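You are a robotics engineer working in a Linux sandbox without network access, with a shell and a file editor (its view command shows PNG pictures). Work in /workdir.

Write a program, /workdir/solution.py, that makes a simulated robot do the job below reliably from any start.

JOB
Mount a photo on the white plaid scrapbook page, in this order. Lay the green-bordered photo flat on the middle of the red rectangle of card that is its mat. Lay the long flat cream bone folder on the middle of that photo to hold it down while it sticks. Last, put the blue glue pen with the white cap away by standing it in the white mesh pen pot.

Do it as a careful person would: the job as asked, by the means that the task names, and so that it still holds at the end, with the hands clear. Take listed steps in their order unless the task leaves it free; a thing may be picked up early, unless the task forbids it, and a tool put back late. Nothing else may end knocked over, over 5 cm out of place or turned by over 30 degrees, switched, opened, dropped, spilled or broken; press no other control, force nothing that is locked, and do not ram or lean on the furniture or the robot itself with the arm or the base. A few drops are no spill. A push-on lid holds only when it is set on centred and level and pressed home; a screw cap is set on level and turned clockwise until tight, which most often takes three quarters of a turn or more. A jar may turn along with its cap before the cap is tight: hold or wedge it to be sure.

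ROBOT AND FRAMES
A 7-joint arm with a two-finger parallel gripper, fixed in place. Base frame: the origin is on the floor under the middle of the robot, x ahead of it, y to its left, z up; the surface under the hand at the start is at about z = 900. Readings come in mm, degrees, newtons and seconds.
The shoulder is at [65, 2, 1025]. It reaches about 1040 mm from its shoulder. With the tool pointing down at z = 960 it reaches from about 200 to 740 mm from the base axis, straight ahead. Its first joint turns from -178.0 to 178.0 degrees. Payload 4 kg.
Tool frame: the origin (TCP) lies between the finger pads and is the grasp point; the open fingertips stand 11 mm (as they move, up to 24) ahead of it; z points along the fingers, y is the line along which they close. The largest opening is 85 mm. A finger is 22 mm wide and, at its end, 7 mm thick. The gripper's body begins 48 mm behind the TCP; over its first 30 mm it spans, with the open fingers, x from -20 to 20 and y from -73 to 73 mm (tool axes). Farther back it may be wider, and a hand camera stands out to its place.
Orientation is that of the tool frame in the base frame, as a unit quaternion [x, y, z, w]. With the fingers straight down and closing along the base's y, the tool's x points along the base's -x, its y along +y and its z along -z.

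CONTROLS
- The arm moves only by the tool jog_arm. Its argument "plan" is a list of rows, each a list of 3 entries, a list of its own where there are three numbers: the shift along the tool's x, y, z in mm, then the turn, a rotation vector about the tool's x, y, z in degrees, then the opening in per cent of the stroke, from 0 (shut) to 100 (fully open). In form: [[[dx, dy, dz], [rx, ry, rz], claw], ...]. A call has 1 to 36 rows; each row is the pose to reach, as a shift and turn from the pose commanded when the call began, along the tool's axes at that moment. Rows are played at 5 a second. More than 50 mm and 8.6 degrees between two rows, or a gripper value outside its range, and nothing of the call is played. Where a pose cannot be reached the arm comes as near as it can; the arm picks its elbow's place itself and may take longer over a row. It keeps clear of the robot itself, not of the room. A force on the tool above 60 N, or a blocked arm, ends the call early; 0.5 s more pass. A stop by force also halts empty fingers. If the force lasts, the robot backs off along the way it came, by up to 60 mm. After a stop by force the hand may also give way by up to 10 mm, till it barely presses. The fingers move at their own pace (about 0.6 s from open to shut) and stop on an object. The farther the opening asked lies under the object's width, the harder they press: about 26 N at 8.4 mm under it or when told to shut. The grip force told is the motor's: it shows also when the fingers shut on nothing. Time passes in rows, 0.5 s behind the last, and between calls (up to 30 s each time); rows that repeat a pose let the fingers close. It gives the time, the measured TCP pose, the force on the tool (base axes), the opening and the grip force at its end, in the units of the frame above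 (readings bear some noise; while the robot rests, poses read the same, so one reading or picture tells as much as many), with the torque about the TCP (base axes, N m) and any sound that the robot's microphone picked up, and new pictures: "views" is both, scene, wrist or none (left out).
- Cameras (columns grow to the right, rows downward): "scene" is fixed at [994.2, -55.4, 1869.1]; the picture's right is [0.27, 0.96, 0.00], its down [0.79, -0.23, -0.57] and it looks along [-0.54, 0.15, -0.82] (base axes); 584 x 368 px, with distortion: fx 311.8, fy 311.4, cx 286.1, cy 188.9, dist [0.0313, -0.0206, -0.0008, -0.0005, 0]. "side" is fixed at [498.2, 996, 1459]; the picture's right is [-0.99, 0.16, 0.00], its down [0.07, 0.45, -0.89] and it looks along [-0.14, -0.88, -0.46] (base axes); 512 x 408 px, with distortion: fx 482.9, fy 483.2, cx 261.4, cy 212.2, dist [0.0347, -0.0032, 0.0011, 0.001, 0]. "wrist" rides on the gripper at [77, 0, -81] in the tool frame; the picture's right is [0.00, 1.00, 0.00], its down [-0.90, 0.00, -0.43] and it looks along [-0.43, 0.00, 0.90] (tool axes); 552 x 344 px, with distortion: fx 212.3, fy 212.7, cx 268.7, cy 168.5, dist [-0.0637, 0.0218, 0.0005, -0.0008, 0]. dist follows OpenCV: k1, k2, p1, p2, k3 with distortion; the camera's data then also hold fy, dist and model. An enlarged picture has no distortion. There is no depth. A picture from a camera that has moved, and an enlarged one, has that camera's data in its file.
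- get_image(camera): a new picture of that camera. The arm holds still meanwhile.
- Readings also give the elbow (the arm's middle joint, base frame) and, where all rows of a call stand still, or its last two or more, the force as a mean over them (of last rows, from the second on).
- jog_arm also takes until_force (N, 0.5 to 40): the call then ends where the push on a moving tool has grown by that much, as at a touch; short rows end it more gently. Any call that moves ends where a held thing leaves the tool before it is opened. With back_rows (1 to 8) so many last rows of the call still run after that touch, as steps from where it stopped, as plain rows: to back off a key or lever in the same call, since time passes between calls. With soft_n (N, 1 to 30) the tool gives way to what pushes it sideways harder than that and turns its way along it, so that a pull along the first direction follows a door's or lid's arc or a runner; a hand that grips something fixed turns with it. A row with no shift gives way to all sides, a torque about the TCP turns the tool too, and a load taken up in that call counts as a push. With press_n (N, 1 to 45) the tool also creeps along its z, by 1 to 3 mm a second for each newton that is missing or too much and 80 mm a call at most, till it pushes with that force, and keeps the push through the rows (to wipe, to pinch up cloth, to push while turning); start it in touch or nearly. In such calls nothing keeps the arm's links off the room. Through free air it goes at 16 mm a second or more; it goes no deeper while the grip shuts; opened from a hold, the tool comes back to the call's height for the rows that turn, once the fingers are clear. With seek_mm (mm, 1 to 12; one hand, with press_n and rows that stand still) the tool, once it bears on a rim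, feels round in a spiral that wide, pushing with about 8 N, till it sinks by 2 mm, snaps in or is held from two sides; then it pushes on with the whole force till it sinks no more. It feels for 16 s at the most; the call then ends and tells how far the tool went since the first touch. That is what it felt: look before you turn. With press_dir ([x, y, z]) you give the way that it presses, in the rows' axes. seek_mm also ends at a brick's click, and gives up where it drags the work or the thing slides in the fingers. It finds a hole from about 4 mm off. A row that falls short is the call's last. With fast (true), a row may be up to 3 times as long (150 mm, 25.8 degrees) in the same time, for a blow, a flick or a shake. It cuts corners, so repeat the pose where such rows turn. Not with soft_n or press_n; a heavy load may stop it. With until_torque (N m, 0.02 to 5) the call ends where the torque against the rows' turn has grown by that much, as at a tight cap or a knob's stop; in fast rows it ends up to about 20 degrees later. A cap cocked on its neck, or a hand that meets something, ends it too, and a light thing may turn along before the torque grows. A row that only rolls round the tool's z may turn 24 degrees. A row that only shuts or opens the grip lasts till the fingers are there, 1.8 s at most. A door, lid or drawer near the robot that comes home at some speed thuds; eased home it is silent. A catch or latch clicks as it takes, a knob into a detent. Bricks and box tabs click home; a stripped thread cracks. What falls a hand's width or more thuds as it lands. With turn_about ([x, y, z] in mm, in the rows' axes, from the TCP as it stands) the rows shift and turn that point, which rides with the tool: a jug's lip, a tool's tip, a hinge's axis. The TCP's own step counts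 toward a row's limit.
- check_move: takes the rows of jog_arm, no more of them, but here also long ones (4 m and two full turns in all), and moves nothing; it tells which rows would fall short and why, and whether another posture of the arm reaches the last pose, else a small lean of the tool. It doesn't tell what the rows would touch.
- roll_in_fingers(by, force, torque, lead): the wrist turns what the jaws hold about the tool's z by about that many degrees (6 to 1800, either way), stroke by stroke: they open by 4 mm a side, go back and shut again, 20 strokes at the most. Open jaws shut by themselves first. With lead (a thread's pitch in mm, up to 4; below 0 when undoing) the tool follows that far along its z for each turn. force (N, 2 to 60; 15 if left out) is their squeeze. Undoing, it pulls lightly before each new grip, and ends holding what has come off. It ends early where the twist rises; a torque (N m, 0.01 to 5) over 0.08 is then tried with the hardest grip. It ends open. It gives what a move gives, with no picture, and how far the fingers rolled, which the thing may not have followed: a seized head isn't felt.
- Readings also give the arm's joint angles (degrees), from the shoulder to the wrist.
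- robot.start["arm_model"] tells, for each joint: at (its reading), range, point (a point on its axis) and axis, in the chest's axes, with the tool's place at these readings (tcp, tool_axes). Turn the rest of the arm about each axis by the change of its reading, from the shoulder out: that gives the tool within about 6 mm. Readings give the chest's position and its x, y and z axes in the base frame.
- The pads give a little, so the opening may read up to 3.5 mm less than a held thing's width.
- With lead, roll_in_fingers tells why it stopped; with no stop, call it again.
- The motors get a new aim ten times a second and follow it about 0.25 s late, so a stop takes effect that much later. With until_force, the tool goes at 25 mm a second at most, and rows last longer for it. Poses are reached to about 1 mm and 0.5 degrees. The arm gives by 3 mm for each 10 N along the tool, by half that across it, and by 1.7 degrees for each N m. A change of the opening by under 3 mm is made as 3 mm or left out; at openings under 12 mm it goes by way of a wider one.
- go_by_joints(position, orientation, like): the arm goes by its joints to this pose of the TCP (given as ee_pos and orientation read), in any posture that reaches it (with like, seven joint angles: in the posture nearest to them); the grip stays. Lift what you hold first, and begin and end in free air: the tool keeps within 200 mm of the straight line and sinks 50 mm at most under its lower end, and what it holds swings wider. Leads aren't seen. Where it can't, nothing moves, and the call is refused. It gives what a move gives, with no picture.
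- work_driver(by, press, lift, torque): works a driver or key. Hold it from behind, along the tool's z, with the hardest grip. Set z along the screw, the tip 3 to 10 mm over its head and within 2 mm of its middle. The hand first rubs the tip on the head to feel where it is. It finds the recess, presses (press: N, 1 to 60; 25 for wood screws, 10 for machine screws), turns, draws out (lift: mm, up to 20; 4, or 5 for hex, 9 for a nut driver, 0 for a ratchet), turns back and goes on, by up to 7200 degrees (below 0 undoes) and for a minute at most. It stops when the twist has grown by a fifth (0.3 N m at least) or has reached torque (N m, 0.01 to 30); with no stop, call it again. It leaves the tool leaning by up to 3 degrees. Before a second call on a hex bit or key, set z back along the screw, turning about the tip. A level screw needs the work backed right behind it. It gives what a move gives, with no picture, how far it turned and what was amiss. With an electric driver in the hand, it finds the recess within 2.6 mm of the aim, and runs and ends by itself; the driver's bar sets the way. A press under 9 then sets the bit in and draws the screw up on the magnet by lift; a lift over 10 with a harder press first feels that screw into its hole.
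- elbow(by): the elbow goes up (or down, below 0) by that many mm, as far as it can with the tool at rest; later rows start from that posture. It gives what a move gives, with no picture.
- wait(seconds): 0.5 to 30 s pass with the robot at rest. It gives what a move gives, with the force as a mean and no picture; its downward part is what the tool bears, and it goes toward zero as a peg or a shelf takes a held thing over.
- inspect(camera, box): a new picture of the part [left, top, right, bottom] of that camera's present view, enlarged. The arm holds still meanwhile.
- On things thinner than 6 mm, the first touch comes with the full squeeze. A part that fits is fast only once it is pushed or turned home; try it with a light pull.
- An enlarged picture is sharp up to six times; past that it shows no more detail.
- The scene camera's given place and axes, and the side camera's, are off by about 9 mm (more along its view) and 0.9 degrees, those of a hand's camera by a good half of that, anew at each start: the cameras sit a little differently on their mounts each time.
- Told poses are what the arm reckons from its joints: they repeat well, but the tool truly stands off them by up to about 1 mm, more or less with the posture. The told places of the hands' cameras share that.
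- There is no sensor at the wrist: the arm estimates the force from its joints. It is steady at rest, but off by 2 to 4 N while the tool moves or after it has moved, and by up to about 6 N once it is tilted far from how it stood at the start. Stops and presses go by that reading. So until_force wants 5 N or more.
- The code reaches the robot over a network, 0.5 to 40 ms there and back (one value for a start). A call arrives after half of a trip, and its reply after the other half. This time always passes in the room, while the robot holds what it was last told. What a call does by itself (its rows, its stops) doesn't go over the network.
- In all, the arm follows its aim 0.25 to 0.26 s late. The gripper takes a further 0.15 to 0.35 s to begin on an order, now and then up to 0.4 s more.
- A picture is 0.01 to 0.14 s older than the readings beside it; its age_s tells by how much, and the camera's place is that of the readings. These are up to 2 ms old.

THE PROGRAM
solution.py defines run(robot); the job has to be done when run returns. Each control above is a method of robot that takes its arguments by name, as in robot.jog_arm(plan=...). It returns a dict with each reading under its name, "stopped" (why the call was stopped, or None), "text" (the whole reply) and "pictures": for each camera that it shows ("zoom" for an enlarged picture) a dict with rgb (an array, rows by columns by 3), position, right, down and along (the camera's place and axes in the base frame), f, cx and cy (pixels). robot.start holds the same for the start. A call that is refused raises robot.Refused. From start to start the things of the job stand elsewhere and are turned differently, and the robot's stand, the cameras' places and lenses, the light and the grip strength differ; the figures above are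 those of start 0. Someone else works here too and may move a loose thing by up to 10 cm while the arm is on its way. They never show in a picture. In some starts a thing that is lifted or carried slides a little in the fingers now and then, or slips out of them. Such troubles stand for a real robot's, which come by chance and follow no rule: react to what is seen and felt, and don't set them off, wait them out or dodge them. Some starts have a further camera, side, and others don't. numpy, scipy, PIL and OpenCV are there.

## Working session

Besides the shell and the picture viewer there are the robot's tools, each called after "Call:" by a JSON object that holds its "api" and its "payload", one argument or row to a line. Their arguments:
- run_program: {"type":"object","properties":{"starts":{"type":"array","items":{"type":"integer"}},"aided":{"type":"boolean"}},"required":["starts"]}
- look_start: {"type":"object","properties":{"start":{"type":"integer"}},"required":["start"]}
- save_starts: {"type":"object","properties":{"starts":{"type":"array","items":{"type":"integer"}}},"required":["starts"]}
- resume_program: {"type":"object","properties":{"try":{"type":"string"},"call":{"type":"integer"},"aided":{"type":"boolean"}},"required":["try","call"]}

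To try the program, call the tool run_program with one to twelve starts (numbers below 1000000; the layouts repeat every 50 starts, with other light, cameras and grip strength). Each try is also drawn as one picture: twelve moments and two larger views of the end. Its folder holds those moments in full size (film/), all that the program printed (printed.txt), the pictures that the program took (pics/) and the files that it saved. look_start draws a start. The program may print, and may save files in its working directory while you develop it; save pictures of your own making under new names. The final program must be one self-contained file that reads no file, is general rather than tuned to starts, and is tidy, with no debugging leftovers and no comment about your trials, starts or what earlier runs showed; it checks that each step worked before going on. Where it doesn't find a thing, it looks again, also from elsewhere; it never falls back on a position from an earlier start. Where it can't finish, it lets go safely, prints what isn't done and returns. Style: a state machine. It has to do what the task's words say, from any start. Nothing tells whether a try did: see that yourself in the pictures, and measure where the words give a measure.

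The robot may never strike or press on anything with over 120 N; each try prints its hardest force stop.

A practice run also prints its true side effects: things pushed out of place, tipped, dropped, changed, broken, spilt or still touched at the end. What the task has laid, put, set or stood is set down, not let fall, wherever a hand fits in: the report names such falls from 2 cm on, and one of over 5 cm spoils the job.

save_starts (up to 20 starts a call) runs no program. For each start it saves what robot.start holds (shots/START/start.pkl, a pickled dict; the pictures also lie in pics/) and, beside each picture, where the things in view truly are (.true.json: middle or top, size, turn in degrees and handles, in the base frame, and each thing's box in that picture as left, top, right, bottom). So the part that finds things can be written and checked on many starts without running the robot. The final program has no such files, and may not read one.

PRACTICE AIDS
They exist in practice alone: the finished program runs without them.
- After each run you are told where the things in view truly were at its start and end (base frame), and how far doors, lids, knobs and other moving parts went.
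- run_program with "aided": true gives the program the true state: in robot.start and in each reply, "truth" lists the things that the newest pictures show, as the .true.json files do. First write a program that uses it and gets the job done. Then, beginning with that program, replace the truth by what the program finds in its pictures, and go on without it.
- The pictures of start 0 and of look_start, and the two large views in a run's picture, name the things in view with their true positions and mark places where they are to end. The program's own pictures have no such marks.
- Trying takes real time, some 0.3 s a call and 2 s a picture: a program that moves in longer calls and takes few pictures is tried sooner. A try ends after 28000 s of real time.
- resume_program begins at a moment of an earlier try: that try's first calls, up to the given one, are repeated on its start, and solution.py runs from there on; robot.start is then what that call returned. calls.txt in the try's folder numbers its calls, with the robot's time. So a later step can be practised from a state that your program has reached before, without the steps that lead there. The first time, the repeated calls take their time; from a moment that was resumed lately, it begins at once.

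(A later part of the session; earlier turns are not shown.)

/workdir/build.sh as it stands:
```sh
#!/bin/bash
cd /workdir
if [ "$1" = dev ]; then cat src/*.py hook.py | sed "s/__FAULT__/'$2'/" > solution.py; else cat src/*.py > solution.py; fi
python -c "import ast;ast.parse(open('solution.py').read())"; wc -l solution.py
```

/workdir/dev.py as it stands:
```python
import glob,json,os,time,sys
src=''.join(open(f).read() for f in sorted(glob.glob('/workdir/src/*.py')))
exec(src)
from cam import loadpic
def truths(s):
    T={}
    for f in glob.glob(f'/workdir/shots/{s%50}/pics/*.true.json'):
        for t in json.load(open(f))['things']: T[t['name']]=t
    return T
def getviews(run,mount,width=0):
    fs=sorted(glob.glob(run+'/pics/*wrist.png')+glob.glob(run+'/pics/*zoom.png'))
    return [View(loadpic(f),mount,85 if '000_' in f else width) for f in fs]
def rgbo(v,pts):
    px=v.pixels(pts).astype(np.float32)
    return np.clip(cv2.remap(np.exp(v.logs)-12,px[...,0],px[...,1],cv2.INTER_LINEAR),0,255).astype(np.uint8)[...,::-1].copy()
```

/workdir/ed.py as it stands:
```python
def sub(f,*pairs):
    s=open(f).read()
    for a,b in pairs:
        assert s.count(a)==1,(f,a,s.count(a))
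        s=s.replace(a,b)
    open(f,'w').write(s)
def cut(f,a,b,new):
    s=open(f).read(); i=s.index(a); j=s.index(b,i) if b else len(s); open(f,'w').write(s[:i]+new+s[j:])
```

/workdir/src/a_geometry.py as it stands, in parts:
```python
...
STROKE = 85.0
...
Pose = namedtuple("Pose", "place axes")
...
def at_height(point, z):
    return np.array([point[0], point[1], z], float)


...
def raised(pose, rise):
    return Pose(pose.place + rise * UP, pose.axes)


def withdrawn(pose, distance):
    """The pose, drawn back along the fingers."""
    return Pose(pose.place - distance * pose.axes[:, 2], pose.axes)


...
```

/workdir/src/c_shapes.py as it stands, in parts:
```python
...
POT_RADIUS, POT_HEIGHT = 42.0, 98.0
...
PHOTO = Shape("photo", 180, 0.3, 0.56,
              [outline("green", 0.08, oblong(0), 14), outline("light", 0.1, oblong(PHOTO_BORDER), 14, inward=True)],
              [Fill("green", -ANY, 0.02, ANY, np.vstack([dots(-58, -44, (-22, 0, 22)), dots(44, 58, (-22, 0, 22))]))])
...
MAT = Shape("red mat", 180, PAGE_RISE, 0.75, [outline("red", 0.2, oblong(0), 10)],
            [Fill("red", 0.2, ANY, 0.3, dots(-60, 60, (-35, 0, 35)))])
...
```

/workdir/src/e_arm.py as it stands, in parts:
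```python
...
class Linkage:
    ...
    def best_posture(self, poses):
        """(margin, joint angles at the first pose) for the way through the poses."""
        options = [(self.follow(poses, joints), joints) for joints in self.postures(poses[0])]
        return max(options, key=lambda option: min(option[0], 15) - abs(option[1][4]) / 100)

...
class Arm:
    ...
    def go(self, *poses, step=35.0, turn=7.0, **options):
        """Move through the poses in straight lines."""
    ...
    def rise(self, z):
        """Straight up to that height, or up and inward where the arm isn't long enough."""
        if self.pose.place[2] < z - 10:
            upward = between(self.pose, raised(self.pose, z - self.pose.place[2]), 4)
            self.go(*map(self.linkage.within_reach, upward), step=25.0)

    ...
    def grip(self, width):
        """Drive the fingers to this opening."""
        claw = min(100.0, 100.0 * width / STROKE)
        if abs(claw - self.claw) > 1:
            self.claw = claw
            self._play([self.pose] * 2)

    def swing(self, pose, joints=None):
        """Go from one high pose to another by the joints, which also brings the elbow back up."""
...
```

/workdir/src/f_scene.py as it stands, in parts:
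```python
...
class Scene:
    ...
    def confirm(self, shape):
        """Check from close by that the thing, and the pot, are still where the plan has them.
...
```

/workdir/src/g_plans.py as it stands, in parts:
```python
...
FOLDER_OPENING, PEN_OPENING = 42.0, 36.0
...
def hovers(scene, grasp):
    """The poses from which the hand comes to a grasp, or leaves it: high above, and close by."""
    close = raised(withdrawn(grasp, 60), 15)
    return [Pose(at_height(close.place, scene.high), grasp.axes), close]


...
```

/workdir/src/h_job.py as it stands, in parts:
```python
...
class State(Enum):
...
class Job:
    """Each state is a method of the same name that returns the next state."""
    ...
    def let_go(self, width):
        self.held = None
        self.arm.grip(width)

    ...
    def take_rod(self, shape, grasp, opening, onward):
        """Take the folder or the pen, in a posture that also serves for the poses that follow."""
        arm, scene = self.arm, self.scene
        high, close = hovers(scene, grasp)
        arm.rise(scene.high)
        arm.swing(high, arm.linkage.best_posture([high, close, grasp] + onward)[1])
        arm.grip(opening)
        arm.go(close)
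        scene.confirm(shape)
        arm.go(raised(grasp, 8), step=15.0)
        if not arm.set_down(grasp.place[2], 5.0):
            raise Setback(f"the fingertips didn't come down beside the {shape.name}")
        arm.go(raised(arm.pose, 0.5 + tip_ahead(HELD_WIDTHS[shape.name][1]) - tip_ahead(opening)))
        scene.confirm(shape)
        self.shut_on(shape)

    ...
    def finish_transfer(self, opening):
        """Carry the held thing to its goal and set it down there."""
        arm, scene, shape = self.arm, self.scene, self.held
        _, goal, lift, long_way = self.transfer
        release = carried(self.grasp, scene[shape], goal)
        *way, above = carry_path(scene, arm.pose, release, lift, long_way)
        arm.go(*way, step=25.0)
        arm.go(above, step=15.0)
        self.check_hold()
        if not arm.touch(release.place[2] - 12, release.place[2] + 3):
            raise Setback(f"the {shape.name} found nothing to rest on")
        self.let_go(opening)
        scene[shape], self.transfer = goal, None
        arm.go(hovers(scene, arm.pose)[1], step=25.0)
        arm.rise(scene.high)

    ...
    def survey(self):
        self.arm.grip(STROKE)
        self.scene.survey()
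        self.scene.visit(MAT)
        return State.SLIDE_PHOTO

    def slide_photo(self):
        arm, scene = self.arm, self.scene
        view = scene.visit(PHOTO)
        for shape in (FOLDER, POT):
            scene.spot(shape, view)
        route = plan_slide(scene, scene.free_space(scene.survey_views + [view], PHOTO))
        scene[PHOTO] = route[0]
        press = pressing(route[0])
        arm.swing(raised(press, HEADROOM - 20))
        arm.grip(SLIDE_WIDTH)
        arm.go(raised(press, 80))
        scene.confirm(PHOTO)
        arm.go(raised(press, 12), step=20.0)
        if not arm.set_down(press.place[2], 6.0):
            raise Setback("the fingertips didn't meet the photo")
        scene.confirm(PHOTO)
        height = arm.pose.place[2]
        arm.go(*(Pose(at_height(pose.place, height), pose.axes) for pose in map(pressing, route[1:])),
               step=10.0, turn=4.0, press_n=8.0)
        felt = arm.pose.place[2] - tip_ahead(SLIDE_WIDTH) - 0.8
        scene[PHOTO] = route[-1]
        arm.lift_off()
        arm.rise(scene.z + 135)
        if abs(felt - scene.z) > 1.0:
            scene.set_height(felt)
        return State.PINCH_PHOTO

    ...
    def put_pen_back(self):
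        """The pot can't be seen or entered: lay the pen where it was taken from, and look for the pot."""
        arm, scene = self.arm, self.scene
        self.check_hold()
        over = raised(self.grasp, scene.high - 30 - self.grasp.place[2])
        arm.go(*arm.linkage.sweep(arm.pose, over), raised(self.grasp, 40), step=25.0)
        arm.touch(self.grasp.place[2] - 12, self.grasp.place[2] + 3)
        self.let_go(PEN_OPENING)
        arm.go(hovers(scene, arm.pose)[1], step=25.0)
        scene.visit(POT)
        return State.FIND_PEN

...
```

```bash
cd /workdir && python s.py 019; sed -n '/^CHECK_PHOTO/,/^LAY_FOLDER/p' runs/019_start2/log.txt | cut -c1-170 | head -50; echo; sed -n '/^CHECK_PHOTO/,/^LAY_FOLDER/p' runs/018_start2/log.txt | cut -c1-170 | head -24
```

```text
019_start2 S sl pi ca la cP pF pF cF pF cF pF lF cF fN pN rN fN tc sN cN
     pF truth moved pen pot [379.0, 295.0, 949.0] -> [374.0, 242.0, 949.0] -63.0 0
     pF EXC Setback('the pen pot is no longer where it was')
     pF truth moved bone folder [300.0, 239.0, 903.0] -> [645.0, -63.0, 1037.0] 130.0 0
     pF truth moved bone folder [645.0, -63.0, 1037.0] -> [644.0, -62.0, 935.0] 130.0 0
     pF truth moved bone folder [644.0, -62.0, 935.0] -> [642.0, -64.0, 906.0] 130.0 0
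     pF NOTE fault: folder dropped -90 -60 130
     pF truth moved bone folder [643.0, -63.0, 906.0] -> [715.0, -99.0, 949.0] -170.0 0
     pF truth moved bone folder [715.0, -99.0, 949.0] -> [715.0, -99.0, 937.0] -170.0 0
     pF truth moved bone folder [715.0, -99.0, 937.0] -> [715.0, -99.0, 906.0] -171.0 0
     pF NOTE fault: folder dropped -20 -95 10
     cF find bone folder 1 [715.4, -98.1, 900.0] -169.9 s0.71 err 0.4 0.9 1.1
019_start55 S sl pi ca la cP pF pF cF pF cF pF lF cF fN pN rN fN tc sN cN
     pF truth moved bone folder [265.0, 273.0, 903.0] -> [336.0, 336.0, 903.0] 39.0 0
     pF confirm bone folder [270.4, 279.2, 900.0] 41.6 s0.17 err -65.6 -56.8 2.6
     pF EXC Setback('the bone folder is no longer where it was')
     pF truth moved bone folder [336.0, 336.0, 903.0] -> [643.0, -16.0, 1038.0] -50.0 0
     pF truth moved bone folder [643.0, -16.0, 1038.0] -> [643.0, -15.0, 937.0] -50.0 0
     pF truth moved bone folder [643.0, -15.0, 937.0] -> [642.0, -16.0, 906.0] -51.0 0
     pF NOTE fault: folder dropped -90 -60 130
     pF truth moved bone folder [640.0, -16.0, 906.0] -> [712.0, -51.0, 949.0] 9.0 0
     pF truth moved bone folder [712.0, -51.0, 949.0] -> [712.0, -51.0, 937.0] 9.0 0
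     pF truth moved bone folder [712.0, -51.0, 937.0] -> [713.0, -53.0, 906.0] 8.0 0
     pF NOTE fault: folder dropped -20 -95 10
019_start57 S sl pi ca la cP pF pF cF pF cF pF lF cF fN pN rN fN tc sN cN
     pF truth moved bone folder [232.0, 230.0, 903.0] -> [247.0, 139.0, 903.0] -29.0 0
     pF confirm bone folder [228.2, 226.2, 900.0] -28.1 s0.36 err -18.8 87.2 0.9
     pF EXC Setback('the bone folder is no longer where it was')
     pF truth moved bone folder [247.0, 139.0, 903.0] -> [593.0, -15.0, 948.0] -50.0 0
     pF truth moved bone folder [593.0, -15.0, 948.0] -> [593.0, -15.0, 938.0] -50.0 0
     pF truth moved bone folder [593.0, -15.0, 938.0] -> [590.0, -16.0, 906.0] -50.0 0
     pF NOTE fault: folder dropped -90 -60 130
     pF truth moved red matted photo [685.0, 45.0, 903.0] -> [684.0, 44.0, 903.0] None None
     pF truth moved bone folder [590.0, -16.0, 906.0] -> [661.0, -51.0, 950.0] 9.0 0
     pF truth moved bone folder [661.0, -51.0, 950.0] -> [662.0, -51.0, 938.0] 10.0 0
     pF truth moved red matted photo [684.0, 44.0, 903.0] -> [684.0, 45.0, 903.0] None None
     pF truth moved bone folder [662.0, -51.0, 938.0] -> [662.0, -53.0, 906.0] 9.0 0
     pF NOTE fault: folder dropped -20 -95 10
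     pF truth moved red matted photo [684.0, 45.0, 903.0] -> [684.0, 44.0, 903.0] None None
CHECK_PHOTO
  #37 jog_a8 t92 [636.7, -52.5, 1090.1] F [-2.0, 1.1, 1.4] w 11.6 q [102, -30, 109, 108, -30, 19, -17]  
  #38 jog_a2 t94 [636.6, -52.7, 1089.8] F [-2.1, 0.8, 1.1] w 85.2 q [102, -30, 109, 108, -30, 19, -17]  
  #39 go_by t99 [685.9, -4.3, 1089.5] F [-0.6, 0.4, 1.4] w 85.2 q [0, 25, 0, 70, 0, 58, 0]  
  #40 get_image
     find photo 1 [734.4, -4.0, 903.7] 26.6 s0.82 err 0.4 1.0 0.0
PICK_FOLDER
  #41 go_by t102 [264.8, 205.0, 1089.9] F [-0.5, 0.2, 0.9] w 85.2 q [43, -21, 0, 119, 0, 56, 1]  
  #42 get_image
     find bone folder 1 [300.6, 239.0, 900.0] -88.6 s1.00 err 0.6 -0.0 0.4
     find pen pot 1 [380.2, 295.7, 900.0] -0.0 s0.73 err 1.2 0.7 -0.0
  #43 go_by t109 [300.4, 228.5, 1089.5] F [0.3, -1.1, 1.5] w 85.2 q [34, -3, 2, 103, -13, 72, 63]  
  #44 jog_a2 t110 [300.4, 228.6, 1089.4] F [0.4, -1.3, 1.5] w 42.4 q [34, -3, 2, 103, -13, 72, 62]  
     truth moved pen pot [379.0, 295.0, 949.0] -> [374.0, 242.0, 949.0] -63.0 0
  #45 jog_a3 t111 [300.8, 228.0, 997.9] F [-0.7, 1.5, 1.9] w 42.4 q [33, 1, 2, 117, -16, 55, 68]  
  #46 get_image
     confirm bone folder [300.9, 238.6, 900.0] -88.6 s1.00 err 0.9 -0.4 0.4
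     find pen pot 1 [376.7, 242.3, 900.0] -0.0 s0.57 err 2.7 0.3 -0.0
  EXC Setback('the pen pot is no longer where it was')
  #47 jog_a4 t113 [301.1, 228.0, 1091.0] F [-0.3, 0.0, 0.6] w 42.4 q [33, -3, 2, 103, -13, 72, 63]  
PICK_FOLDER
  #48 jog_a2 t114 [300.9, 227.8, 1090.1] F [-0.5, -0.4, 1.5] w 85.2 q [33, -3, 2, 103, -13, 72, 63]  
  #49 go_by t118 [265.2, 203.5, 1089.9] F [-0.6, 0.9, 1.2] w 85.2 q [42, -21, 0, 119, -1, 56, 2]  
  #50 get_image
     find bone folder 1 [300.6, 239.5, 900.0] -88.5 s1.00 err 0.6 0.5 0.5
     find pen pot 1 [375.2, 242.8, 900.0] -0.0 s0.75 err 1.2 0.8 -0.0
  #51 go_by t128 [302.5, 162.8, 1089.8] F [-1.4, 0.2, 0.4] w 85.2 q [6, -8, 3, 113, -30, 75, 96]  
  #52 jog_a2 t129 [302.5, 163.0, 1090.0] F [-1.2, 0.1, 0.8] w 42.4 q [6, -8, 4, 113, -30, 75, 97]  
  #53 jog_a3 t130 [302.6, 162.0, 991.9] F [-0.3, 1.1, 1.8] w 42.4 q [6, -1, 4, 127, -35, 59, 110]  
  #54 get_image
     confirm bone folder [300.7, 238.9, 900.0] -88.6 s1.00 err 0.7 -0.1 0.4
     find pen pot 1 [375.3, 243.0, 900.0] -0.0 s0.92 err 1.3 1.0 -0.0
  #55 jog_a5 t132 [301.0, 193.9, 932.3] F [0.0, 0.2, 1.3] w 42.4 q [9, 6, 1, 133, -44, 45, 116]  
  #56 jog_a13 t134 [301.6, 193.5, 924.7] F [-0.4, 0.7, 2.1] w 42.4 q [9, 7, 0, 134, -46, 43, 118] stopped in row 9: the force on the tool changed by as much as was asked;
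  #57 jog_a1 t135 [301.6, 193.4, 926.5] F [-0.1, 0.7, 0.7] w 42.4 q [9, 7, 0, 134, -45, 44, 118]  
  #58 get_image
     confirm bone folder [300.8, 238.7, 900.0] -88.6 s1.00 err 0.8 -0.3 0.4
     find pen pot 1 [375.7, 242.4, 900.0] -0.0 s0.39 err 1.7 0.4 -0.0
  #59 jog_a2 t137 [301.6, 193.4, 926.5] F [0.1, 0.6, 0.9] w 17.6 q [9, 7, 0, 134, -45, 44, 118]  
     truth moved bone folder [300.0, 239.0, 903.0] -> [645.0, -63.0, 1037.0] 130.0 0
  #60 jog_a30 t143 [615.5, -27.8, 1060.5] F [0.2, 0.7, -0.1] w 17.6 q [31, 24, 30, 83, 15, 58, -60]  
     truth moved bone folder [645.0, -63.0, 1037.0] -> [644.0, -62.0, 935.0] 130.0 0
  #61 jog_a3 t144 [615.0, -27.4, 959.1] F [0.7, 0.1, 0.7] w 17.6 q [31, 30, 30, 94, 15, 42, -66]  
     truth moved bone folder [644.0, -62.0, 935.0] -> [642.0, -64.0, 906.0] 130.0 0
  #62 jog_a2 t146 [615.0, -27.4, 959.4] F [0.6, 0.0, 0.6] w 35.2 q [31, 30, 30, 94, 15, 42, -66]  
     NOTE fault: folder dropped -90 -60 130
  #63 jog_a8 t148 [615.0, -26.9, 1090.7] F [0.5, -0.2, -0.5] w 35.2 q [30, 22, 29, 79, 14, 63, -58]  
CHECK_FOLDER
  #64 jog_a2 t149 [615.3, -26.9, 1090.6] F [0.4, -0.2, -0.3] w 85.2 q [30, 22, 29, 79, 14, 63, -58]  
  #65 go_by t153 [565.7, -25.5, 1090.5] F [-1.6, 0.3, 0.4] w 85.2 q [0, 9, 3, 93, 0, 52, 0]  

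CHECK_PHOTO
  #37 jog_a8 t88 [636.4, -53.7, 1090.8] F [-0.9, 0.5, 0.6] w 11.6 q [101, -32, 106, 107, -21, 18, -25]  
  #38 jog_a2 t90 [636.4, -53.6, 1090.3] F [-1.2, 0.6, 0.9] w 85.2 q [101, -32, 106, 108, -21, 18, -25]  
  #39 go_by t95 [685.4, -4.8, 1089.7] F [-0.9, -0.4, 0.8] w 85.2 q [0, 25, 0, 70, 0, 58, 0]  
  #40 get_image
     find photo 1 [734.8, -5.2, 903.7] 26.4 s0.82 err 0.8 0.8 -0.0
PICK_FOLDER
  #41 go_by t98 [264.1, 204.3, 1089.9] F [0.4, 0.6, 2.3] w 85.2 q [43, -21, 0, 119, 0, 56, 0]  
  #42 get_image
     find bone folder 1 [300.6, 239.2, 900.0] -88.5 s1.00 err 0.6 0.2 0.5
     find pen pot 1 [380.2, 295.9, 900.0] 0.0 s0.75 err 1.2 0.9 0.0
  #43 go_by t105 [300.9, 221.1, 1089.6] F [-1.2, -0.1, 1.6] w 85.2 q [28, -5, 2, 107, -19, 70, 71]  
  #44 jog_a2 t106 [300.8, 221.1, 1089.7] F [-1.1, -0.2, 1.5] w 42.0 q [28, -5, 2, 107, -19, 70, 71]  
  #45 jog_a3 t107 [300.5, 221.0, 995.9] F [-0.6, 0.4, 1.2] w 42.0 q [27, 0, 2, 120, -22, 54, 78]  
  #46 get_image
     confirm bone folder [301.1, 238.4, 900.0] -88.6 s1.00 err 1.1 -0.6 0.4
     find pen pot 1 [381.5, 295.3, 900.0] -0.0 s0.60 err 2.5 0.3 -0.0
  #47 jog_a5 t110 [301.8, 242.1, 933.4] F [-1.1, -0.6, 0.2] w 42.0 q [28, 7, 0, 126, -28, 40, 84]  
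  #48 jog_a14 t112 [301.7, 241.9, 924.6] F [0.6, 0.9, 3.7] w 42.0 q [28, 8, 0, 127, -29, 38, 85] stopped in row 8: the force on the tool changed by as much as was asked; 
  #49 jog_a1 t113 [300.6, 242.4, 925.7] F [0.9, 0.1, 2.5] w 42.0 q [28, 8, 0, 127, -29, 38, 85]  
  #50 get_image
     confirm bone folder [300.9, 238.4, 900.0] -88.6 s0.97 err 0.9 -0.6 0.4
     find pen pot 1 [380.6, 294.7, 900.0] -0.0 s0.34 err 1.6 -0.3 -0.0
  #51 jog_a2 t115 [301.1, 242.2, 926.1] F [1.0, -0.2, 3.2] w 21.6 q [28, 8, 0, 127, -29, 38, 85]  
```

```bash
cd /workdir && sed -n 43,48p runs/019_start2/calls.txt | cut -c1-200; sed -n 42,47p runs/010_start12/calls.txt | cut -c1-200; cat > solution.py <<'E'
def run(robot):
    r=robot.jog_arm(plan=[[[0,0,-30],[0,0,0],50],[[0,0,-60],[0,0,0],50],[[0,0,-90],[0,0,0],50]])
    robot.wait(seconds=2)
    r=robot.get_image(camera="wrist")
E
```

```text
43 108.6 s go_by_joints
44 110.2 s jog_arm
45 111.3 s jog_arm
46 111.3 s get_image
47 112.7 s jog_arm
48 114.2 s jog_arm
42 105.4 s jog_arm
43 106.5 s jog_arm
44 106.5 s get_image
45 108.2 s jog_arm
46 110.1 s jog_arm
47 110.8 s jog_arm
```

Call:
{"api": "resume_program", "payload": {
  "try": "019_start2",
  "call": 46
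}}

```text
start 2: the program ran to its end; ended at 115 s after 3 calls; force stops 0; side effects: pen pot was pushed out of place; picture: runs/020_start2/film.png
truly, at the start (base frame, mm): green matted photo middle [370.0, -20.0, 900.0], its own corners [[321.0, 47.0, 900.0], [330.0, -93.0, 900.0], [419.0, -87.0, 900.0], [410.0, 53.0, 900.0]], 100% lying open; red matted photo middle [735.0, -5.0, 903.0], its own corners [[692.0, -76.0, 903.0], [817.0, -14.0, 903.0], [778.0, 66.0, 903.0], [652.0, 4.0, 903.0]], 100% lying open; bone folder middle [300.0, 239.0, 903.0], turned -89.0 degrees; glue pen middle [732.0, -297.0, 909.0], turned -84.0 degrees; pen pot middle [379.0, 295.0, 949.0], turned -64.0 degrees
truly, at the end (base frame, mm): green matted photo middle [734.0, -5.0, 904.0], its own corners [[777.0, 66.0, 904.0], [651.0, 3.0, 904.0], [691.0, -76.0, 904.0], [816.0, -14.0, 904.0]], 100% lying open; red matted photo middle [735.0, -5.0, 903.0], its own corners [[692.0, -76.0, 903.0], [817.0, -14.0, 903.0], [778.0, 66.0, 903.0], [652.0, 4.0, 903.0]], 100% lying open; bone folder middle [300.0, 239.0, 903.0], turned -89.0 degrees; glue pen middle [732.0, -297.0, 909.0], turned -84.0 degrees; pen pot middle [374.0, 242.0, 949.0], turned -63.0 degrees; journaling card middle [650.0, 360.0, 900.0], its own corners [[617.0, 413.0, 900.0], [608.0, 313.0, 900.0], [684.0, 307.0, 900.0], [692.0, 406.0, 900.0]], 100% lying open
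truly, parts that move: tape gun cover turns from 0 (shut) to 120 (open) degrees: -0 at the start, -0 to -0 on the way, -0 at the end; tape gun trigger slides from 0 (shut) to 6 (open) mm: -0 at the start, -0 to -0 on the way, -0 at the end; tape gun roller turns from 0 (shut) to 360 (open) degrees: 0 at the start, 0 to 0 on the way, 0 at the end; rubber roller turns from 0 (shut) to 360 (open) degrees: 0 at the start, 0 to 0 on the way, 0 at the end; top drawer slides from 0 (shut) to 475 (open) mm: 0 at the start, 0 to 0 on the way, 0 at the end; left cupboard door turns from 0 (shut) to 108 (open) degrees: 0 at the start, 0 to 0 on the way, 0 at the end; second drawer slides from 0 (shut) to 475 (open) mm: 0 at the start, 0 to 0 on the way, 0 at the end
```

Call:
{"api": "resume_program", "payload": {
  "try": "010_start12",
  "call": 44
}}

```text
start 12: the program ran to its end; ended at 110 s after 3 calls; force stops 0; side effects: none; picture: runs/021_start12/film.png
truly, at the start (base frame, mm): green matted photo middle [370.0, 30.0, 900.0], its own corners [[321.0, 97.0, 900.0], [330.0, -43.0, 900.0], [419.0, -37.0, 900.0], [410.0, 103.0, 900.0]], 100% lying open; red matted photo middle [735.0, 45.0, 903.0], its own corners [[692.0, -26.0, 903.0], [817.0, 36.0, 903.0], [778.0, 116.0, 903.0], [652.0, 54.0, 903.0]], 100% lying open; bone folder middle [267.0, 316.0, 903.0], turned 92.0 degrees; glue pen middle [732.0, -247.0, 909.0], turned -84.0 degrees; pen pot middle [358.0, 324.0, 949.0], turned -49.0 degrees; round paper ornament middle [608.0, -90.0, 905.0], turned 0.0 degrees; striped paper ornament middle [620.0, -132.0, 905.0], turned 1.0 degrees; bow tail middle [584.0, -170.0, 906.0]; paper bell middle [599.0, -173.0, 905.0], turned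 0.0 degrees
truly, at the end (base frame, mm): green matted photo middle [735.0, 44.0, 904.0], its own corners [[777.0, 115.0, 904.0], [652.0, 52.0, 904.0], [692.0, -27.0, 904.0], [817.0, 36.0, 904.0]], 100% lying open; red matted photo middle [735.0, 45.0, 903.0], its own corners [[692.0, -26.0, 903.0], [817.0, 36.0, 903.0], [778.0, 116.0, 903.0], [652.0, 54.0, 903.0]], 100% lying open; bone folder middle [267.0, 316.0, 903.0], turned 92.0 degrees; glue pen middle [732.0, -247.0, 909.0], turned -84.0 degrees; pen pot middle [444.0, 353.0, 949.0], turned -48.0 degrees; top drawer middle [457.0, 400.0, 779.0], slid to 0.0 (shut 0.0, open 475.0)
truly, parts that move: tape gun cover turns from 0 (shut) to 120 (open) degrees: -0 at the start, -0 to -0 on the way, -0 at the end; tape gun trigger slides from 0 (shut) to 6 (open) mm: -0 at the start, -0 to -0 on the way, -0 at the end; tape gun roller turns from 0 (shut) to 360 (open) degrees: 0 at the start, 0 to 0 on the way, 0 at the end; rubber roller turns from 0 (shut) to 360 (open) degrees: 0 at the start, 0 to 0 on the way, 0 at the end; top drawer slides from 0 (shut) to 475 (open) mm: 0 at the start, 0 to 0 on the way, 0 at the end; left cupboard door turns from 0 (shut) to 108 (open) degrees: 0 at the start, 0 to 0 on the way, 0 at the end; second drawer slides from 0 (shut) to 475 (open) mm: 0 at the start, 0 to 0 on the way, 0 at the end
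```

```bash
cd /workdir && cat > solution.py <<'E'
import numpy as np
from scipy.spatial.transform import Rotation
def run(robot):
    r=robot.start
    def pot(r): return [t['centre'] for t in r.get('truth',[]) if t['name']=='pen pot']
    r=dict(r); 
    for k in range(9):
        R=Rotation.from_quat(r['orientation']).as_matrix()
        r=robot.jog_arm(plan=[[(R.T@[0,0,-10.2]).tolist(),[0,0,0],49.4]],views='scene' if k in(0,8) else 'none')
        print(r['time_s'],r['ee_pos'],r['contact_force'],pot(r))
    r=robot.wait(seconds=2); print(pot(r))
E
```

```text
(no output)
```

Call:
{"api": "resume_program", "payload": {
  "try": "019_start2",
  "call": 44,
  "aided": true
}}

```text
start 2: the program ran to its end; ended at 119 s after 10 calls; force stops 0; side effects: pen pot was pushed out of place; pen pot is still touched; picture: runs/022_start2/film.png
truly, at the start (base frame, mm): green matted photo middle [370.0, -20.0, 900.0], its own corners [[321.0, 47.0, 900.0], [330.0, -93.0, 900.0], [419.0, -87.0, 900.0], [410.0, 53.0, 900.0]], 100% lying open; red matted photo middle [735.0, -5.0, 903.0], its own corners [[692.0, -76.0, 903.0], [817.0, -14.0, 903.0], [778.0, 66.0, 903.0], [652.0, 4.0, 903.0]], 100% lying open; bone folder middle [300.0, 239.0, 903.0], turned -89.0 degrees; glue pen middle [732.0, -297.0, 909.0], turned -84.0 degrees; pen pot middle [379.0, 295.0, 949.0], turned -64.0 degrees
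truly, at the end (base frame, mm): green matted photo middle [734.0, -5.0, 904.0], its own corners [[777.0, 66.0, 904.0], [651.0, 3.0, 904.0], [691.0, -76.0, 904.0], [816.0, -14.0, 904.0]], 100% lying open; red matted photo middle [735.0, -5.0, 903.0], its own corners [[692.0, -76.0, 903.0], [817.0, -14.0, 903.0], [778.0, 66.0, 903.0], [652.0, 4.0, 903.0]], 100% lying open; bone folder middle [300.0, 239.0, 903.0], turned -89.0 degrees; glue pen middle [732.0, -297.0, 909.0], turned -84.0 degrees; pen pot middle [356.0, 244.0, 957.0], turned -61.0 degrees; journaling card middle [650.0, 360.0, 900.0], its own corners [[617.0, 413.0, 900.0], [608.0, 313.0, 900.0], [684.0, 307.0, 900.0], [692.0, 406.0, 900.0]], 100% lying open; rubber roller middle [530.0, 560.0, 916.0], turned to 0.0 degrees (shut 0.0, open 360.0)
truly, parts that move: tape gun cover turns from 0 (shut) to 120 (open) degrees: -0 at the start, -0 to -0 on the way, -0 at the end; tape gun trigger slides from 0 (shut) to 6 (open) mm: -0 at the start, -0 to -0 on the way, -0 at the end; tape gun roller turns from 0 (shut) to 360 (open) degrees: 0 at the start, 0 to 0 on the way, 0 at the end; rubber roller turns from 0 (shut) to 360 (open) degrees: 0 at the start, 0 to 0 on the way, 0 at the end; top drawer slides from 0 (shut) to 475 (open) mm: 0 at the start, 0 to 0 on the way, 0 at the end; left cupboard door turns from 0 (shut) to 108 (open) degrees: 0 at the start, 0 to 0 on the way, 0 at the end; second drawer slides from 0 (shut) to 475 (open) mm: 0 at the start, 0 to 0 on the way, 0 at the end
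110.9 [300.7, 228.6, 1079.6] [1.0, -0.9, 2.8] [[379.0, 295.0, 949.0]]
111.6 [300.7, 228.6, 1069.8] [0.0, -0.3, 2.2] [[379.0, 295.0, 949.0]]
112.3 [301.0, 228.6, 1059.5] [-0.4, -0.8, 1.7] [[370.0, 249.0, 949.0]]
113.0 [301.0, 228.8, 1049.3] [-0.9, -0.3, 2.9] [[369.0, 243.0, 949.0]]
113.8 [300.7, 228.7, 1038.7] [-1.2, -0.1, 2.0] [[369.0, 243.0, 949.0]]
114.5 [300.9, 228.8, 1028.7] [-0.4, -0.8, 2.7] [[369.0, 243.0, 949.0]]
115.2 [300.9, 228.7, 1017.8] [-0.9, 0.9, 1.3] [[369.0, 243.0, 949.0]]
115.9 [301.9, 228.7, 1014.4] [-3.3, -0.4, 13.0] [[369.0, 243.0, 949.0]]
116.6 [304.2, 228.4, 1009.6] [-0.7, -0.7, 19.3] [[364.0, 243.0, 952.0]]
[[356.0, 244.0, 957.0]]
```

```bash
cd /workdir && cat > e.py <<'E'
from ed import *
sub('src/g_plans.py',
('''    """The poses from which the hand comes to a grasp, or leaves it: high above, and close by."""
    close = raised(withdrawn(grasp, 60), 15)
    return [Pose(at_height(close.place, scene.high), grasp.axes), close]''',
'''    """The poses by which the hand comes to a grasp, or leaves it: high above, just over the pot's level, close by."""
    close = raised(withdrawn(grasp, 60), 15)
    return [Pose(at_height(close.place, z), grasp.axes) for z in (scene.high, scene.z + POT_HEIGHT + 34)] + [close]'''))
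sub('src/h_job.py',
('''        high, close = hovers(scene, grasp)
        arm.rise(scene.high)
        arm.swing(high, arm.linkage.best_posture([high, close, grasp] + onward)[1])
        arm.grip(opening)
        arm.go(close)
        scene.confirm(shape)
''','''        high, *stops = hovers(scene, grasp)
        arm.rise(scene.high)
        arm.swing(high, arm.linkage.best_posture([high, *stops, grasp, *onward])[1])
        arm.grip(opening)
        for stop in stops:
            arm.go(stop, step=20.0)
            scene.confirm(shape)
'''),
('''        scene[shape], self.transfer = goal, None
        arm.go(hovers(scene, arm.pose)[1], step=25.0)''','''        scene[shape], self.transfer = goal, None
        arm.go(hovers(scene, arm.pose)[-1], step=25.0)'''),
('''        self.let_go(PEN_OPENING)
        arm.go(hovers(scene, arm.pose)[1], step=25.0)''','''        self.let_go(PEN_OPENING)
        arm.go(hovers(scene, arm.pose)[-1], step=25.0)'''),
("        arm.go(raised(press, 80))\n","        arm.go(raised(press, POT_HEIGHT + 10), step=20.0)\n"))
E
python e.py; cat >> hook.py <<'E'
if 'late' in _FAULT:
    def _sv(self):
        self.arm.grip(STROKE); self.scene.survey(); self.scene[MAT]=self.scene[PHOTO]=raised(self.scene[PHOTO],3.4)
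        return State.CHECK_PHOTO
    Job.survey=_sv
E
./build.sh dev late
```

```text
1479 solution.py
```

Call:
{"api": "resume_program", "payload": {
  "try": "021_start12",
  "call": 46,
  "aided": true
}}

```text
start 12: the program ran to its end; ended at 286 s after 85 calls; force stops 0; side effects: none; picture: runs/023_start12/film.png
truly, at the start (base frame, mm): green matted photo middle [370.0, 30.0, 900.0], its own corners [[321.0, 97.0, 900.0], [330.0, -43.0, 900.0], [419.0, -37.0, 900.0], [410.0, 103.0, 900.0]], 100% lying open; red matted photo middle [735.0, 45.0, 903.0], its own corners [[692.0, -26.0, 903.0], [817.0, 36.0, 903.0], [778.0, 116.0, 903.0], [652.0, 54.0, 903.0]], 100% lying open; bone folder middle [267.0, 316.0, 903.0], turned 92.0 degrees; glue pen middle [732.0, -247.0, 909.0], turned -84.0 degrees; pen pot middle [358.0, 324.0, 949.0], turned -49.0 degrees; round paper ornament middle [608.0, -90.0, 905.0], turned 0.0 degrees; striped paper ornament middle [620.0, -132.0, 905.0], turned 1.0 degrees; bow tail middle [584.0, -170.0, 906.0]; paper bell middle [599.0, -173.0, 905.0], turned 0.0 degrees
truly, at the end (base frame, mm): green matted photo middle [735.0, 44.0, 904.0], its own corners [[777.0, 115.0, 904.0], [652.0, 52.0, 904.0], [692.0, -27.0, 904.0], [817.0, 36.0, 904.0]], 100% lying open; red matted photo middle [735.0, 45.0, 903.0], its own corners [[692.0, -26.0, 903.0], [817.0, 36.0, 903.0], [778.0, 116.0, 903.0], [652.0, 54.0, 903.0]], 100% lying open; bone folder middle [735.0, 43.0, 907.0], turned 27.0 degrees; glue pen middle [443.0, 331.0, 965.0], turned 2.0 degrees; pen pot middle [444.0, 353.0, 949.0], turned -48.0 degrees; pen cap middle [443.0, 321.0, 1012.0], turned 2.0 degrees; rubber roller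 middle [530.0, 610.0, 916.0], turned to 0.0 degrees (shut 0.0, open 360.0); journaling card middle [650.0, 410.0, 900.0], its own corners [[617.0, 463.0, 900.0], [608.0, 363.0, 900.0], [684.0, 357.0, 900.0], [692.0, 456.0, 900.0]], 100% lying open; brayer roller middle [601.0, 609.0, 910.0], turned -90.0 degrees; top drawer middle [457.0, 400.0, 779.0], slid to 0.0 (shut 0.0, open 475.0)
truly, parts that move: top drawer slides from 0 (shut) to 475 (open) mm: 0 at the start, 0 to 0 on the way, 0 at the end; second drawer slides from 0 (shut) to 475 (open) mm: 0 at the start, 0 to 0 on the way, 0 at the end; rubber roller turns from 0 (shut) to 360 (open) degrees: 0 at the start, 0 to 0 on the way, 0 at the end; tape gun cover turns from 0 (shut) to 120 (open) degrees: -0 at the start, -0 to -0 on the way, -0 at the end; tape gun trigger slides from 0 (shut) to 6 (open) mm: -0 at the start, -0 to -0 on the way, -0 at the end; tape gun roller turns from 0 (shut) to 360 (open) degrees: 0 at the start, 0 to 0 on the way, 0 at the end; embosser lever turns from 0 (shut) to 30 (open) degrees: -0 at the start, -0 to -0 on the way, -0 at the end; embossing die slides from 0 (shut) to 12 (open) mm: -0 at the start, -0 to -0 on the way, -0 at the end
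All done.
```

```bash
cd /workdir && cat > t22.py <<'E'
from dev import *
R=[]
for s in range(40):
    T=truths(s); f=np.array(T['bone folder']['centre'][:2]); p=np.array(T['pen pot']['centre'][:2]); ph=np.array(T['green matted photo']['centre'][:2])
    R.append((np.linalg.norm(f-p),s,np.linalg.norm(ph-p),np.linalg.norm(ph-f)))
print(' '.join('%d:(%.0f %.0f %.0f)'%(s,a,b,c) for a,s,b,c in sorted(R)))
E
python t22.py; ./build.sh dev
```

```text
12:(91 294 304) 2:(97 315 268) 1:(97 215 220) 16:(118 255 273) 36:(127 504 383) 29:(143 268 340) 25:(149 397 251) 23:(150 240 165) 10:(153 329 300) 3:(159 418 265) 21:(160 195 271) 0:(176 250 325) 5:(177 310 265) 17:(191 328 146) 34:(191 290 124) 32:(192 425 234) 15:(195 273 95) 6:(196 467 275) 4:(199 206 152) 18:(200 361 172) 9:(214 387 173) 11:(216 375 177) 24:(217 427 228) 26:(220 375 193) 8:(229 396 193) 35:(234 500 285) 13:(238 285 163) 33:(262 423 168) 31:(263 455 236) 7:(263 474 219) 22:(263 383 155) 19:(264 393 133) 30:(270 300 103) 20:(282 383 122) 28:(289 432 223) 27:(320 402 131) 37:(332 483 214) 39:(363 481 172) 14:(370 468 116) 38:(373 427 105)
1479 solution.py
```

Call:
{"api": "run_program", "payload": {
  "starts": [2,52,62],
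  "aided": true
}}

```text
start 2: the program ran to its end; ended at 232 s after 113 calls; force stops 0; side effects: none; picture: runs/024_start2/film.png
truly, at the start (base frame, mm): green matted photo middle [370.0, -20.0, 900.0], its own corners [[321.0, 47.0, 900.0], [330.0, -93.0, 900.0], [419.0, -87.0, 900.0], [410.0, 53.0, 900.0]], 100% lying open; red matted photo middle [735.0, -5.0, 903.0], its own corners [[692.0, -76.0, 903.0], [817.0, -14.0, 903.0], [778.0, 66.0, 903.0], [652.0, 4.0, 903.0]], 100% lying open; bone folder middle [300.0, 239.0, 903.0], turned -89.0 degrees; glue pen middle [732.0, -297.0, 909.0], turned -84.0 degrees; pen pot middle [379.0, 295.0, 949.0], turned -64.0 degrees
truly, at the end (base frame, mm): green matted photo middle [736.0, -7.0, 904.0], its own corners [[778.0, 64.0, 904.0], [653.0, 2.0, 904.0], [693.0, -78.0, 904.0], [818.0, -16.0, 904.0]], 100% lying open; red matted photo middle [736.0, -6.0, 903.0], its own corners [[692.0, -77.0, 903.0], [818.0, -15.0, 903.0], [779.0, 64.0, 903.0], [653.0, 3.0, 903.0]], 100% lying open; bone folder middle [736.0, -5.0, 907.0], turned -154.0 degrees; glue pen middle [377.0, 273.0, 964.0], turned 0.0 degrees; pen pot middle [379.0, 295.0, 949.0], turned -64.0 degrees; pen cap middle [377.0, 262.0, 1011.0], turned 0.0 degrees; rubber roller middle [530.0, 560.0, 916.0], turned to 0.0 degrees (shut 0.0, open 360.0); journaling card middle [650.0, 360.0, 900.0], its own corners [[617.0, 413.0, 900.0], [608.0, 313.0, 900.0], [684.0, 307.0, 900.0], [692.0, 406.0, 900.0]], 100% lying open; brayer roller middle [601.0, 559.0, 910.0], turned -90.0 degrees
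truly, parts that move: tape gun cover turns from 0 (shut) to 120 (open) degrees: -0 at the start, -0 to -0 on the way, -0 at the end; tape gun trigger slides from 0 (shut) to 6 (open) mm: -0 at the start, -0 to -0 on the way, -0 at the end; tape gun roller turns from 0 (shut) to 360 (open) degrees: 0 at the start, 0 to 0 on the way, 0 at the end; rubber roller turns from 0 (shut) to 360 (open) degrees: 0 at the start, 0 to 0 on the way, 0 at the end
All done.

start 52: the program ran to its end; ended at 226 s after 112 calls; force stops 0; side effects: none; picture: runs/024_start52/film.png
truly, at the start (base frame, mm): green matted photo middle [370.0, -20.0, 900.0], its own corners [[321.0, 47.0, 900.0], [330.0, -93.0, 900.0], [419.0, -87.0, 900.0], [410.0, 53.0, 900.0]], 100% lying open; red matted photo middle [735.0, -5.0, 903.0], its own corners [[692.0, -76.0, 903.0], [817.0, -14.0, 903.0], [778.0, 66.0, 903.0], [652.0, 4.0, 903.0]], 100% lying open; bone folder middle [300.0, 239.0, 903.0], turned -89.0 degrees; glue pen middle [732.0, -297.0, 909.0], turned -84.0 degrees; pen pot middle [379.0, 295.0, 949.0], turned -64.0 degrees; tape gun cover middle [335.0, -388.0, 934.0], turned to -0.0 degrees (shut 0.0, open 120.0); adhesive roll middle [361.0, -359.0, 910.0], turned 0.0 degrees; tape gun middle [341.0, -422.0, 915.0], turned 0.0 degrees; tape gun roller middle [443.0, -441.0, 919.0], turned to 0.0 degrees (shut 0.0, open 360.0); tape gun trigger middle [280.0, -473.0, 917.0], slid to -0.0 (shut 0.0, open 6.0); bow tail middle [584.0, -220.0, 906.0]; paper bell middle [599.0, -223.0, 905.0], turned 0.0 degrees
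truly, at the end (base frame, mm): green matted photo middle [735.0, -4.0, 904.0], its own corners [[779.0, 67.0, 904.0], [653.0, 6.0, 904.0], [692.0, -75.0, 904.0], [818.0, -13.0, 904.0]], 100% lying open; red matted photo middle [735.0, -5.0, 903.0], its own corners [[692.0, -76.0, 903.0], [817.0, -14.0, 903.0], [778.0, 66.0, 903.0], [652.0, 4.0, 903.0]], 100% lying open; bone folder middle [736.0, -4.0, 907.0], turned -154.0 degrees; glue pen middle [377.0, 273.0, 964.0], turned 0.0 degrees; pen pot middle [379.0, 295.0, 949.0], turned -64.0 degrees; pen cap middle [377.0, 262.0, 1012.0], turned 0.0 degrees; rubber roller middle [530.0, 560.0, 916.0], turned to 0.0 degrees (shut 0.0, open 360.0); journaling card middle [650.0, 360.0, 900.0], its own corners [[617.0, 413.0, 900.0], [608.0, 313.0, 900.0], [684.0, 307.0, 900.0], [692.0, 406.0, 900.0]], 100% lying open; brayer roller middle [601.0, 559.0, 910.0], turned -90.0 degrees
truly, parts that move: tape gun cover turns from 0 (shut) to 120 (open) degrees: -0 at the start, -0 to -0 on the way, -0 at the end; tape gun roller turns from 0 (shut) to 360 (open) degrees: 0 at the start, 0 to 0 on the way, 0 at the end; tape gun trigger slides from 0 (shut) to 6 (open) mm: -0 at the start, -0 to -0 on the way, -0 at the end; rubber roller turns from 0 (shut) to 360 (open) degrees: 0 at the start, 0 to 0 on the way, 0 at the end
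All done.

start 62: the program ran to its end; ended at 307 s after 169 calls; force stops 0; side effects: none; picture: runs/024_start62/film.png
truly, at the start (base frame, mm): green matted photo middle [370.0, 30.0, 900.0], its own corners [[321.0, 97.0, 900.0], [330.0, -43.0, 900.0], [419.0, -37.0, 900.0], [410.0, 103.0, 900.0]], 100% lying open; red matted photo middle [735.0, 45.0, 903.0], its own corners [[692.0, -26.0, 903.0], [817.0, 36.0, 903.0], [778.0, 116.0, 903.0], [652.0, 54.0, 903.0]], 100% lying open; bone folder middle [267.0, 316.0, 903.0], turned 92.0 degrees; glue pen middle [732.0, -247.0, 909.0], turned -84.0 degrees; pen pot middle [358.0, 324.0, 949.0], turned -49.0 degrees; journaling card middle [650.0, 410.0, 900.0], its own corners [[617.0, 463.0, 900.0], [608.0, 363.0, 900.0], [684.0, 357.0, 900.0], [692.0, 456.0, 900.0]], 100% lying open
truly, at the end (base frame, mm): green matted photo middle [732.0, 44.0, 904.0], its own corners [[774.0, 116.0, 904.0], [649.0, 52.0, 904.0], [690.0, -27.0, 904.0], [814.0, 36.0, 904.0]], 100% lying open; red matted photo middle [734.0, 44.0, 903.0], its own corners [[692.0, -27.0, 903.0], [817.0, 36.0, 903.0], [777.0, 116.0, 903.0], [652.0, 53.0, 903.0]], 100% lying open; bone folder middle [734.0, 47.0, 907.0], turned -154.0 degrees; glue pen middle [374.0, 251.0, 965.0], turned 0.0 degrees; pen pot middle [374.0, 272.0, 949.0], turned -47.0 degrees; pen cap middle [374.0, 241.0, 1012.0], turned 0.0 degrees; rubber roller middle [530.0, 610.0, 916.0], turned to 0.0 degrees (shut 0.0, open 360.0); top drawer middle [457.0, 400.0, 779.0], slid to 0.0 (shut 0.0, open 475.0); journaling card middle [650.0, 410.0, 900.0], its own corners [[617.0, 463.0, 900.0], [608.0, 363.0, 900.0], [684.0, 357.0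, 900.0], [692.0, 456.0, 900.0]], 100% lying open; brayer roller middle [601.0, 609.0, 910.0], turned -90.0 degrees
truly, parts that move: tape gun cover turns from 0 (shut) to 120 (open) degrees: -0 at the start, -0 to -0 on the way, -0 at the end; tape gun trigger slides from 0 (shut) to 6 (open) mm: -0 at the start, -0 to -0 on the way, -0 at the end; tape gun roller turns from 0 (shut) to 360 (open) degrees: 0 at the start, 0 to 0 on the way, 0 at the end; rubber roller turns from 0 (shut) to 360 (open) degrees: 0 at the start, 0 to 0 on the way, 0 at the end; top drawer slides from 0 (shut) to 475 (open) mm: 0 at the start, 0 to 0 on the way, 0 at the end; left cupboard door turns from 0 (shut) to 108 (open) degrees: 0 at the start, 0 to 0 on the way, 0 at the end; second drawer slides from 0 (shut) to 475 (open) mm: 0 at the start, 0 to 0 on the way, 0 at the end; embosser lever turns from 0 (shut) to 30 (open) degrees: -0 at the start, -0 to -0 on the way, -0 at the end
LAY_FOLDER: stopped in row 5: the held thing left the tool; the commanded pose is now the measured one
LAY_FOLDER: stopped in row 27: the held thing left the tool; the commanded pose is now the measured one
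LAY_FOLDER: stopped in row 11: the held thing left the tool; the commanded pose is now the measured one
All done.
```

```bash
cd /workdir && python s.py 024; sed -n '/^PICK_FOLDER/,/^FIND_PEN/p' runs/024_start62/log.txt | cut -c1-150 | head -34
```

```text
024_start2 S sl pi ca la cP pF lF cF fN pN rN fN tc sN cN
     fN #89 go_by_joints REFUSED it found no way there; nothing moved
024_start52 S sl pi ca la cP pF lF cF fN pN rN fN tc sN cN
     S find glue pen 5 [738.7, -297.5, 908.0] 5.4 s0.75 err 1.2 -1.1 -0.6
     cF find bone folder 1 [731.6, -6.5, 903.7] -154.3 s0.74 err -4.4 -2.5 -0.3
024_start62 S sl pi ca la cP pF lF cF pF lF cF pF lF cF pF lF cF fN pN rN fN tc sN cN
     pF truth moved pen pot [358.0, 324.0, 949.0] -> [362.0, 302.0, 949.0] -49.0 0
     pF truth moved pen pot [362.0, 302.0, 949.0] -> [364.0, 295.0, 949.0] -49.0 0
     pF find pen pot 1 [361.1, 315.4, 900.0] 0.0 s0.67 err -2.9 20.4 0.0
     pF truth moved pen pot [364.0, 295.0, 949.0] -> [368.0, 272.0, 949.0] -48.0 0
     pF truth moved pen pot [368.0, 272.0, 949.0] -> [373.0, 272.0, 949.0] -48.0 0
     lF EXC Setback('stopped in row 5: the held thing left the tool; the commanded pose is now the measured one')
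     cF find photo 1 [636.9, 154.3, 903.7] 90.2 s0.29 err -95.1 109.3 63.8
     lF EXC Setback('stopped in row 27: the held thing left the tool; the commanded pose is now the measured one')
     lF EXC Setback('stopped in row 11: the held thing left the tool; the commanded pose is now the measured one')
     lF INHAND bone folder [-10.   -0.6  22. ] -> [-9.2 -0.8 24.2]
PICK_FOLDER
  #41 go_by t102 [237.8, 276.1, 1089.9] F [0.7, 0.6, -0.2] w 85.3 q [54, -15, -1, 116, 0, 54, 1]  
  #42 get_image
     find bone folder 1 [265.9, 317.7, 900.0] 92.5 s0.98 err -1.1 1.7 0.5
     find pen pot 1 [358.0, 325.7, 900.0] 0.0 s0.60 err 0.0 1.7 0.0
  #43 go_by t109 [268.5, 262.2, 1089.7] F [0.2, 0.1, -0.5] w 85.3 q [42, -4, 2, 104, -12, 70, 55]  
  #44 jog_a2 t111 [268.6, 262.1, 1089.8] F [0.2, 0.2, -0.6] w 42.0 q [42, -4, 2, 104, -12, 70, 55]  
     truth moved pen pot [358.0, 324.0, 949.0] -> [362.0, 302.0, 949.0] -49.0 0
  #45 jog_a3 t112 [268.0, 261.7, 1031.9] F [0.0, 0.5, 1.3] w 42.0 q [42, -1, 1, 113, -13, 60, 58]  
     truth moved pen pot [362.0, 302.0, 949.0] -> [364.0, 295.0, 949.0] -49.0 0
  #46 get_image
     confirm bone folder [266.5, 317.3, 900.0] 92.5 s1.00 err -0.5 1.3 0.5
     find pen pot 1 [361.1, 315.4, 900.0] 0.0 s0.67 err -2.9 20.4 0.0
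     truth moved pen pot [364.0, 295.0, 949.0] -> [368.0, 272.0, 949.0] -48.0 0
  #47 jog_a2 t113 [268.1, 262.5, 997.2] F [1.0, 0.6, 1.1] w 42.0 q [41, 0, 1, 118, -14, 53, 60]  
  #48 get_image
     confirm bone folder [266.3, 316.8, 900.0] 92.4 s1.00 err -0.7 0.8 0.4
     find pen pot 1 [370.8, 270.9, 900.0] -0.0 s0.39 err 2.8 -1.1 -0.0
     truth moved pen pot [368.0, 272.0, 949.0] -> [373.0, 272.0, 949.0] -48.0 0
  #49 jog_a5 t114 [268.2, 277.7, 933.0] F [-1.3, -1.4, 1.8] w 42.0 q [42, 7, 0, 124, -17, 39, 62]  
  #50 jog_a14 t117 [268.3, 277.1, 925.0] F [-0.6, 0.2, 1.8] w 42.0 q [42, 8, 0, 125, -18, 37, 63] stopped in row 8: the force on the tool changed by a
  #51 jog_a1 t117 [267.6, 278.0, 926.9] F [0.2, -0.2, 0.0] w 42.0 q [42, 8, 0, 125, -18, 38, 62]  
  #52 get_image
     confirm bone folder [266.6, 316.6, 900.0] 92.4 s1.00 err -0.4 0.6 0.4
  #53 jog_a2 t119 [267.7, 278.0, 926.9] F [-0.2, 0.0, 0.6] w 21.2 q [42, 8, 0, 125, -18, 38, 62]  
LAY_FOLDER
     truth moved bone folder [266.0, 316.0, 903.0] -> [262.0, 310.0, 903.0] 101.0 0
  #54 jog_a30 t120 [267.6, 276.7, 1016.6] F [0.0, -0.5, -0.5] w 0.0 q [42, 0, 0, 114, -13, 56, 55] stopped in row 5: the held thing left the tool; the
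  EXC Setback('stopped in row 5: the held thing left the tool; the commanded pose is now the measured one')
  #55 jog_a2 t121 [267.6, 276.7, 1016.4] F [-0.8, 0.0, 0.2] w 29.9 q [42, 0, 0, 114, -13, 56, 55]  
  #56 jog_a4 t123 [267.2, 276.5, 1090.3] F [-0.9, 0.5, -1.3] w 29.9 q [41, -3, -1, 103, -12, 70, 52]  
CHECK_FOLDER
  #57 jog_a2 t125 [267.2, 276.5, 1090.2] F [-0.8, 0.5, -1.3] w 85.3 q [41, -3, -1, 103, -12, 70, 52]  
  #58 go_by t128 [237.7, 237.2, 1090.2] F [-0.2, 1.0, 0.0] w 85.3 q [50, -20, -1, 119, 0, 56, 1]  
```

```bash
cd /workdir && cat > solution.py <<'E'
import numpy as np
from scipy.spatial.transform import Rotation
def run(robot):
    r=robot.start
    def pot(r): return [t['centre'] for t in r.get('truth',[]) if t['name']=='pen pot']
    for k in range(4):
        R=Rotation.from_quat(r['orientation']).as_matrix()
        r=robot.jog_arm(plan=[[(R.T@[0,0,-10.2]).tolist(),[0,0,0],49.4]],views='scene' if k in(0,8) else 'none')
        print(r['time_s'],r['ee_pos'],r['contact_force'],pot(r))
    r=robot.wait(seconds=2); print(pot(r))
E
```

```text
(no output)
```

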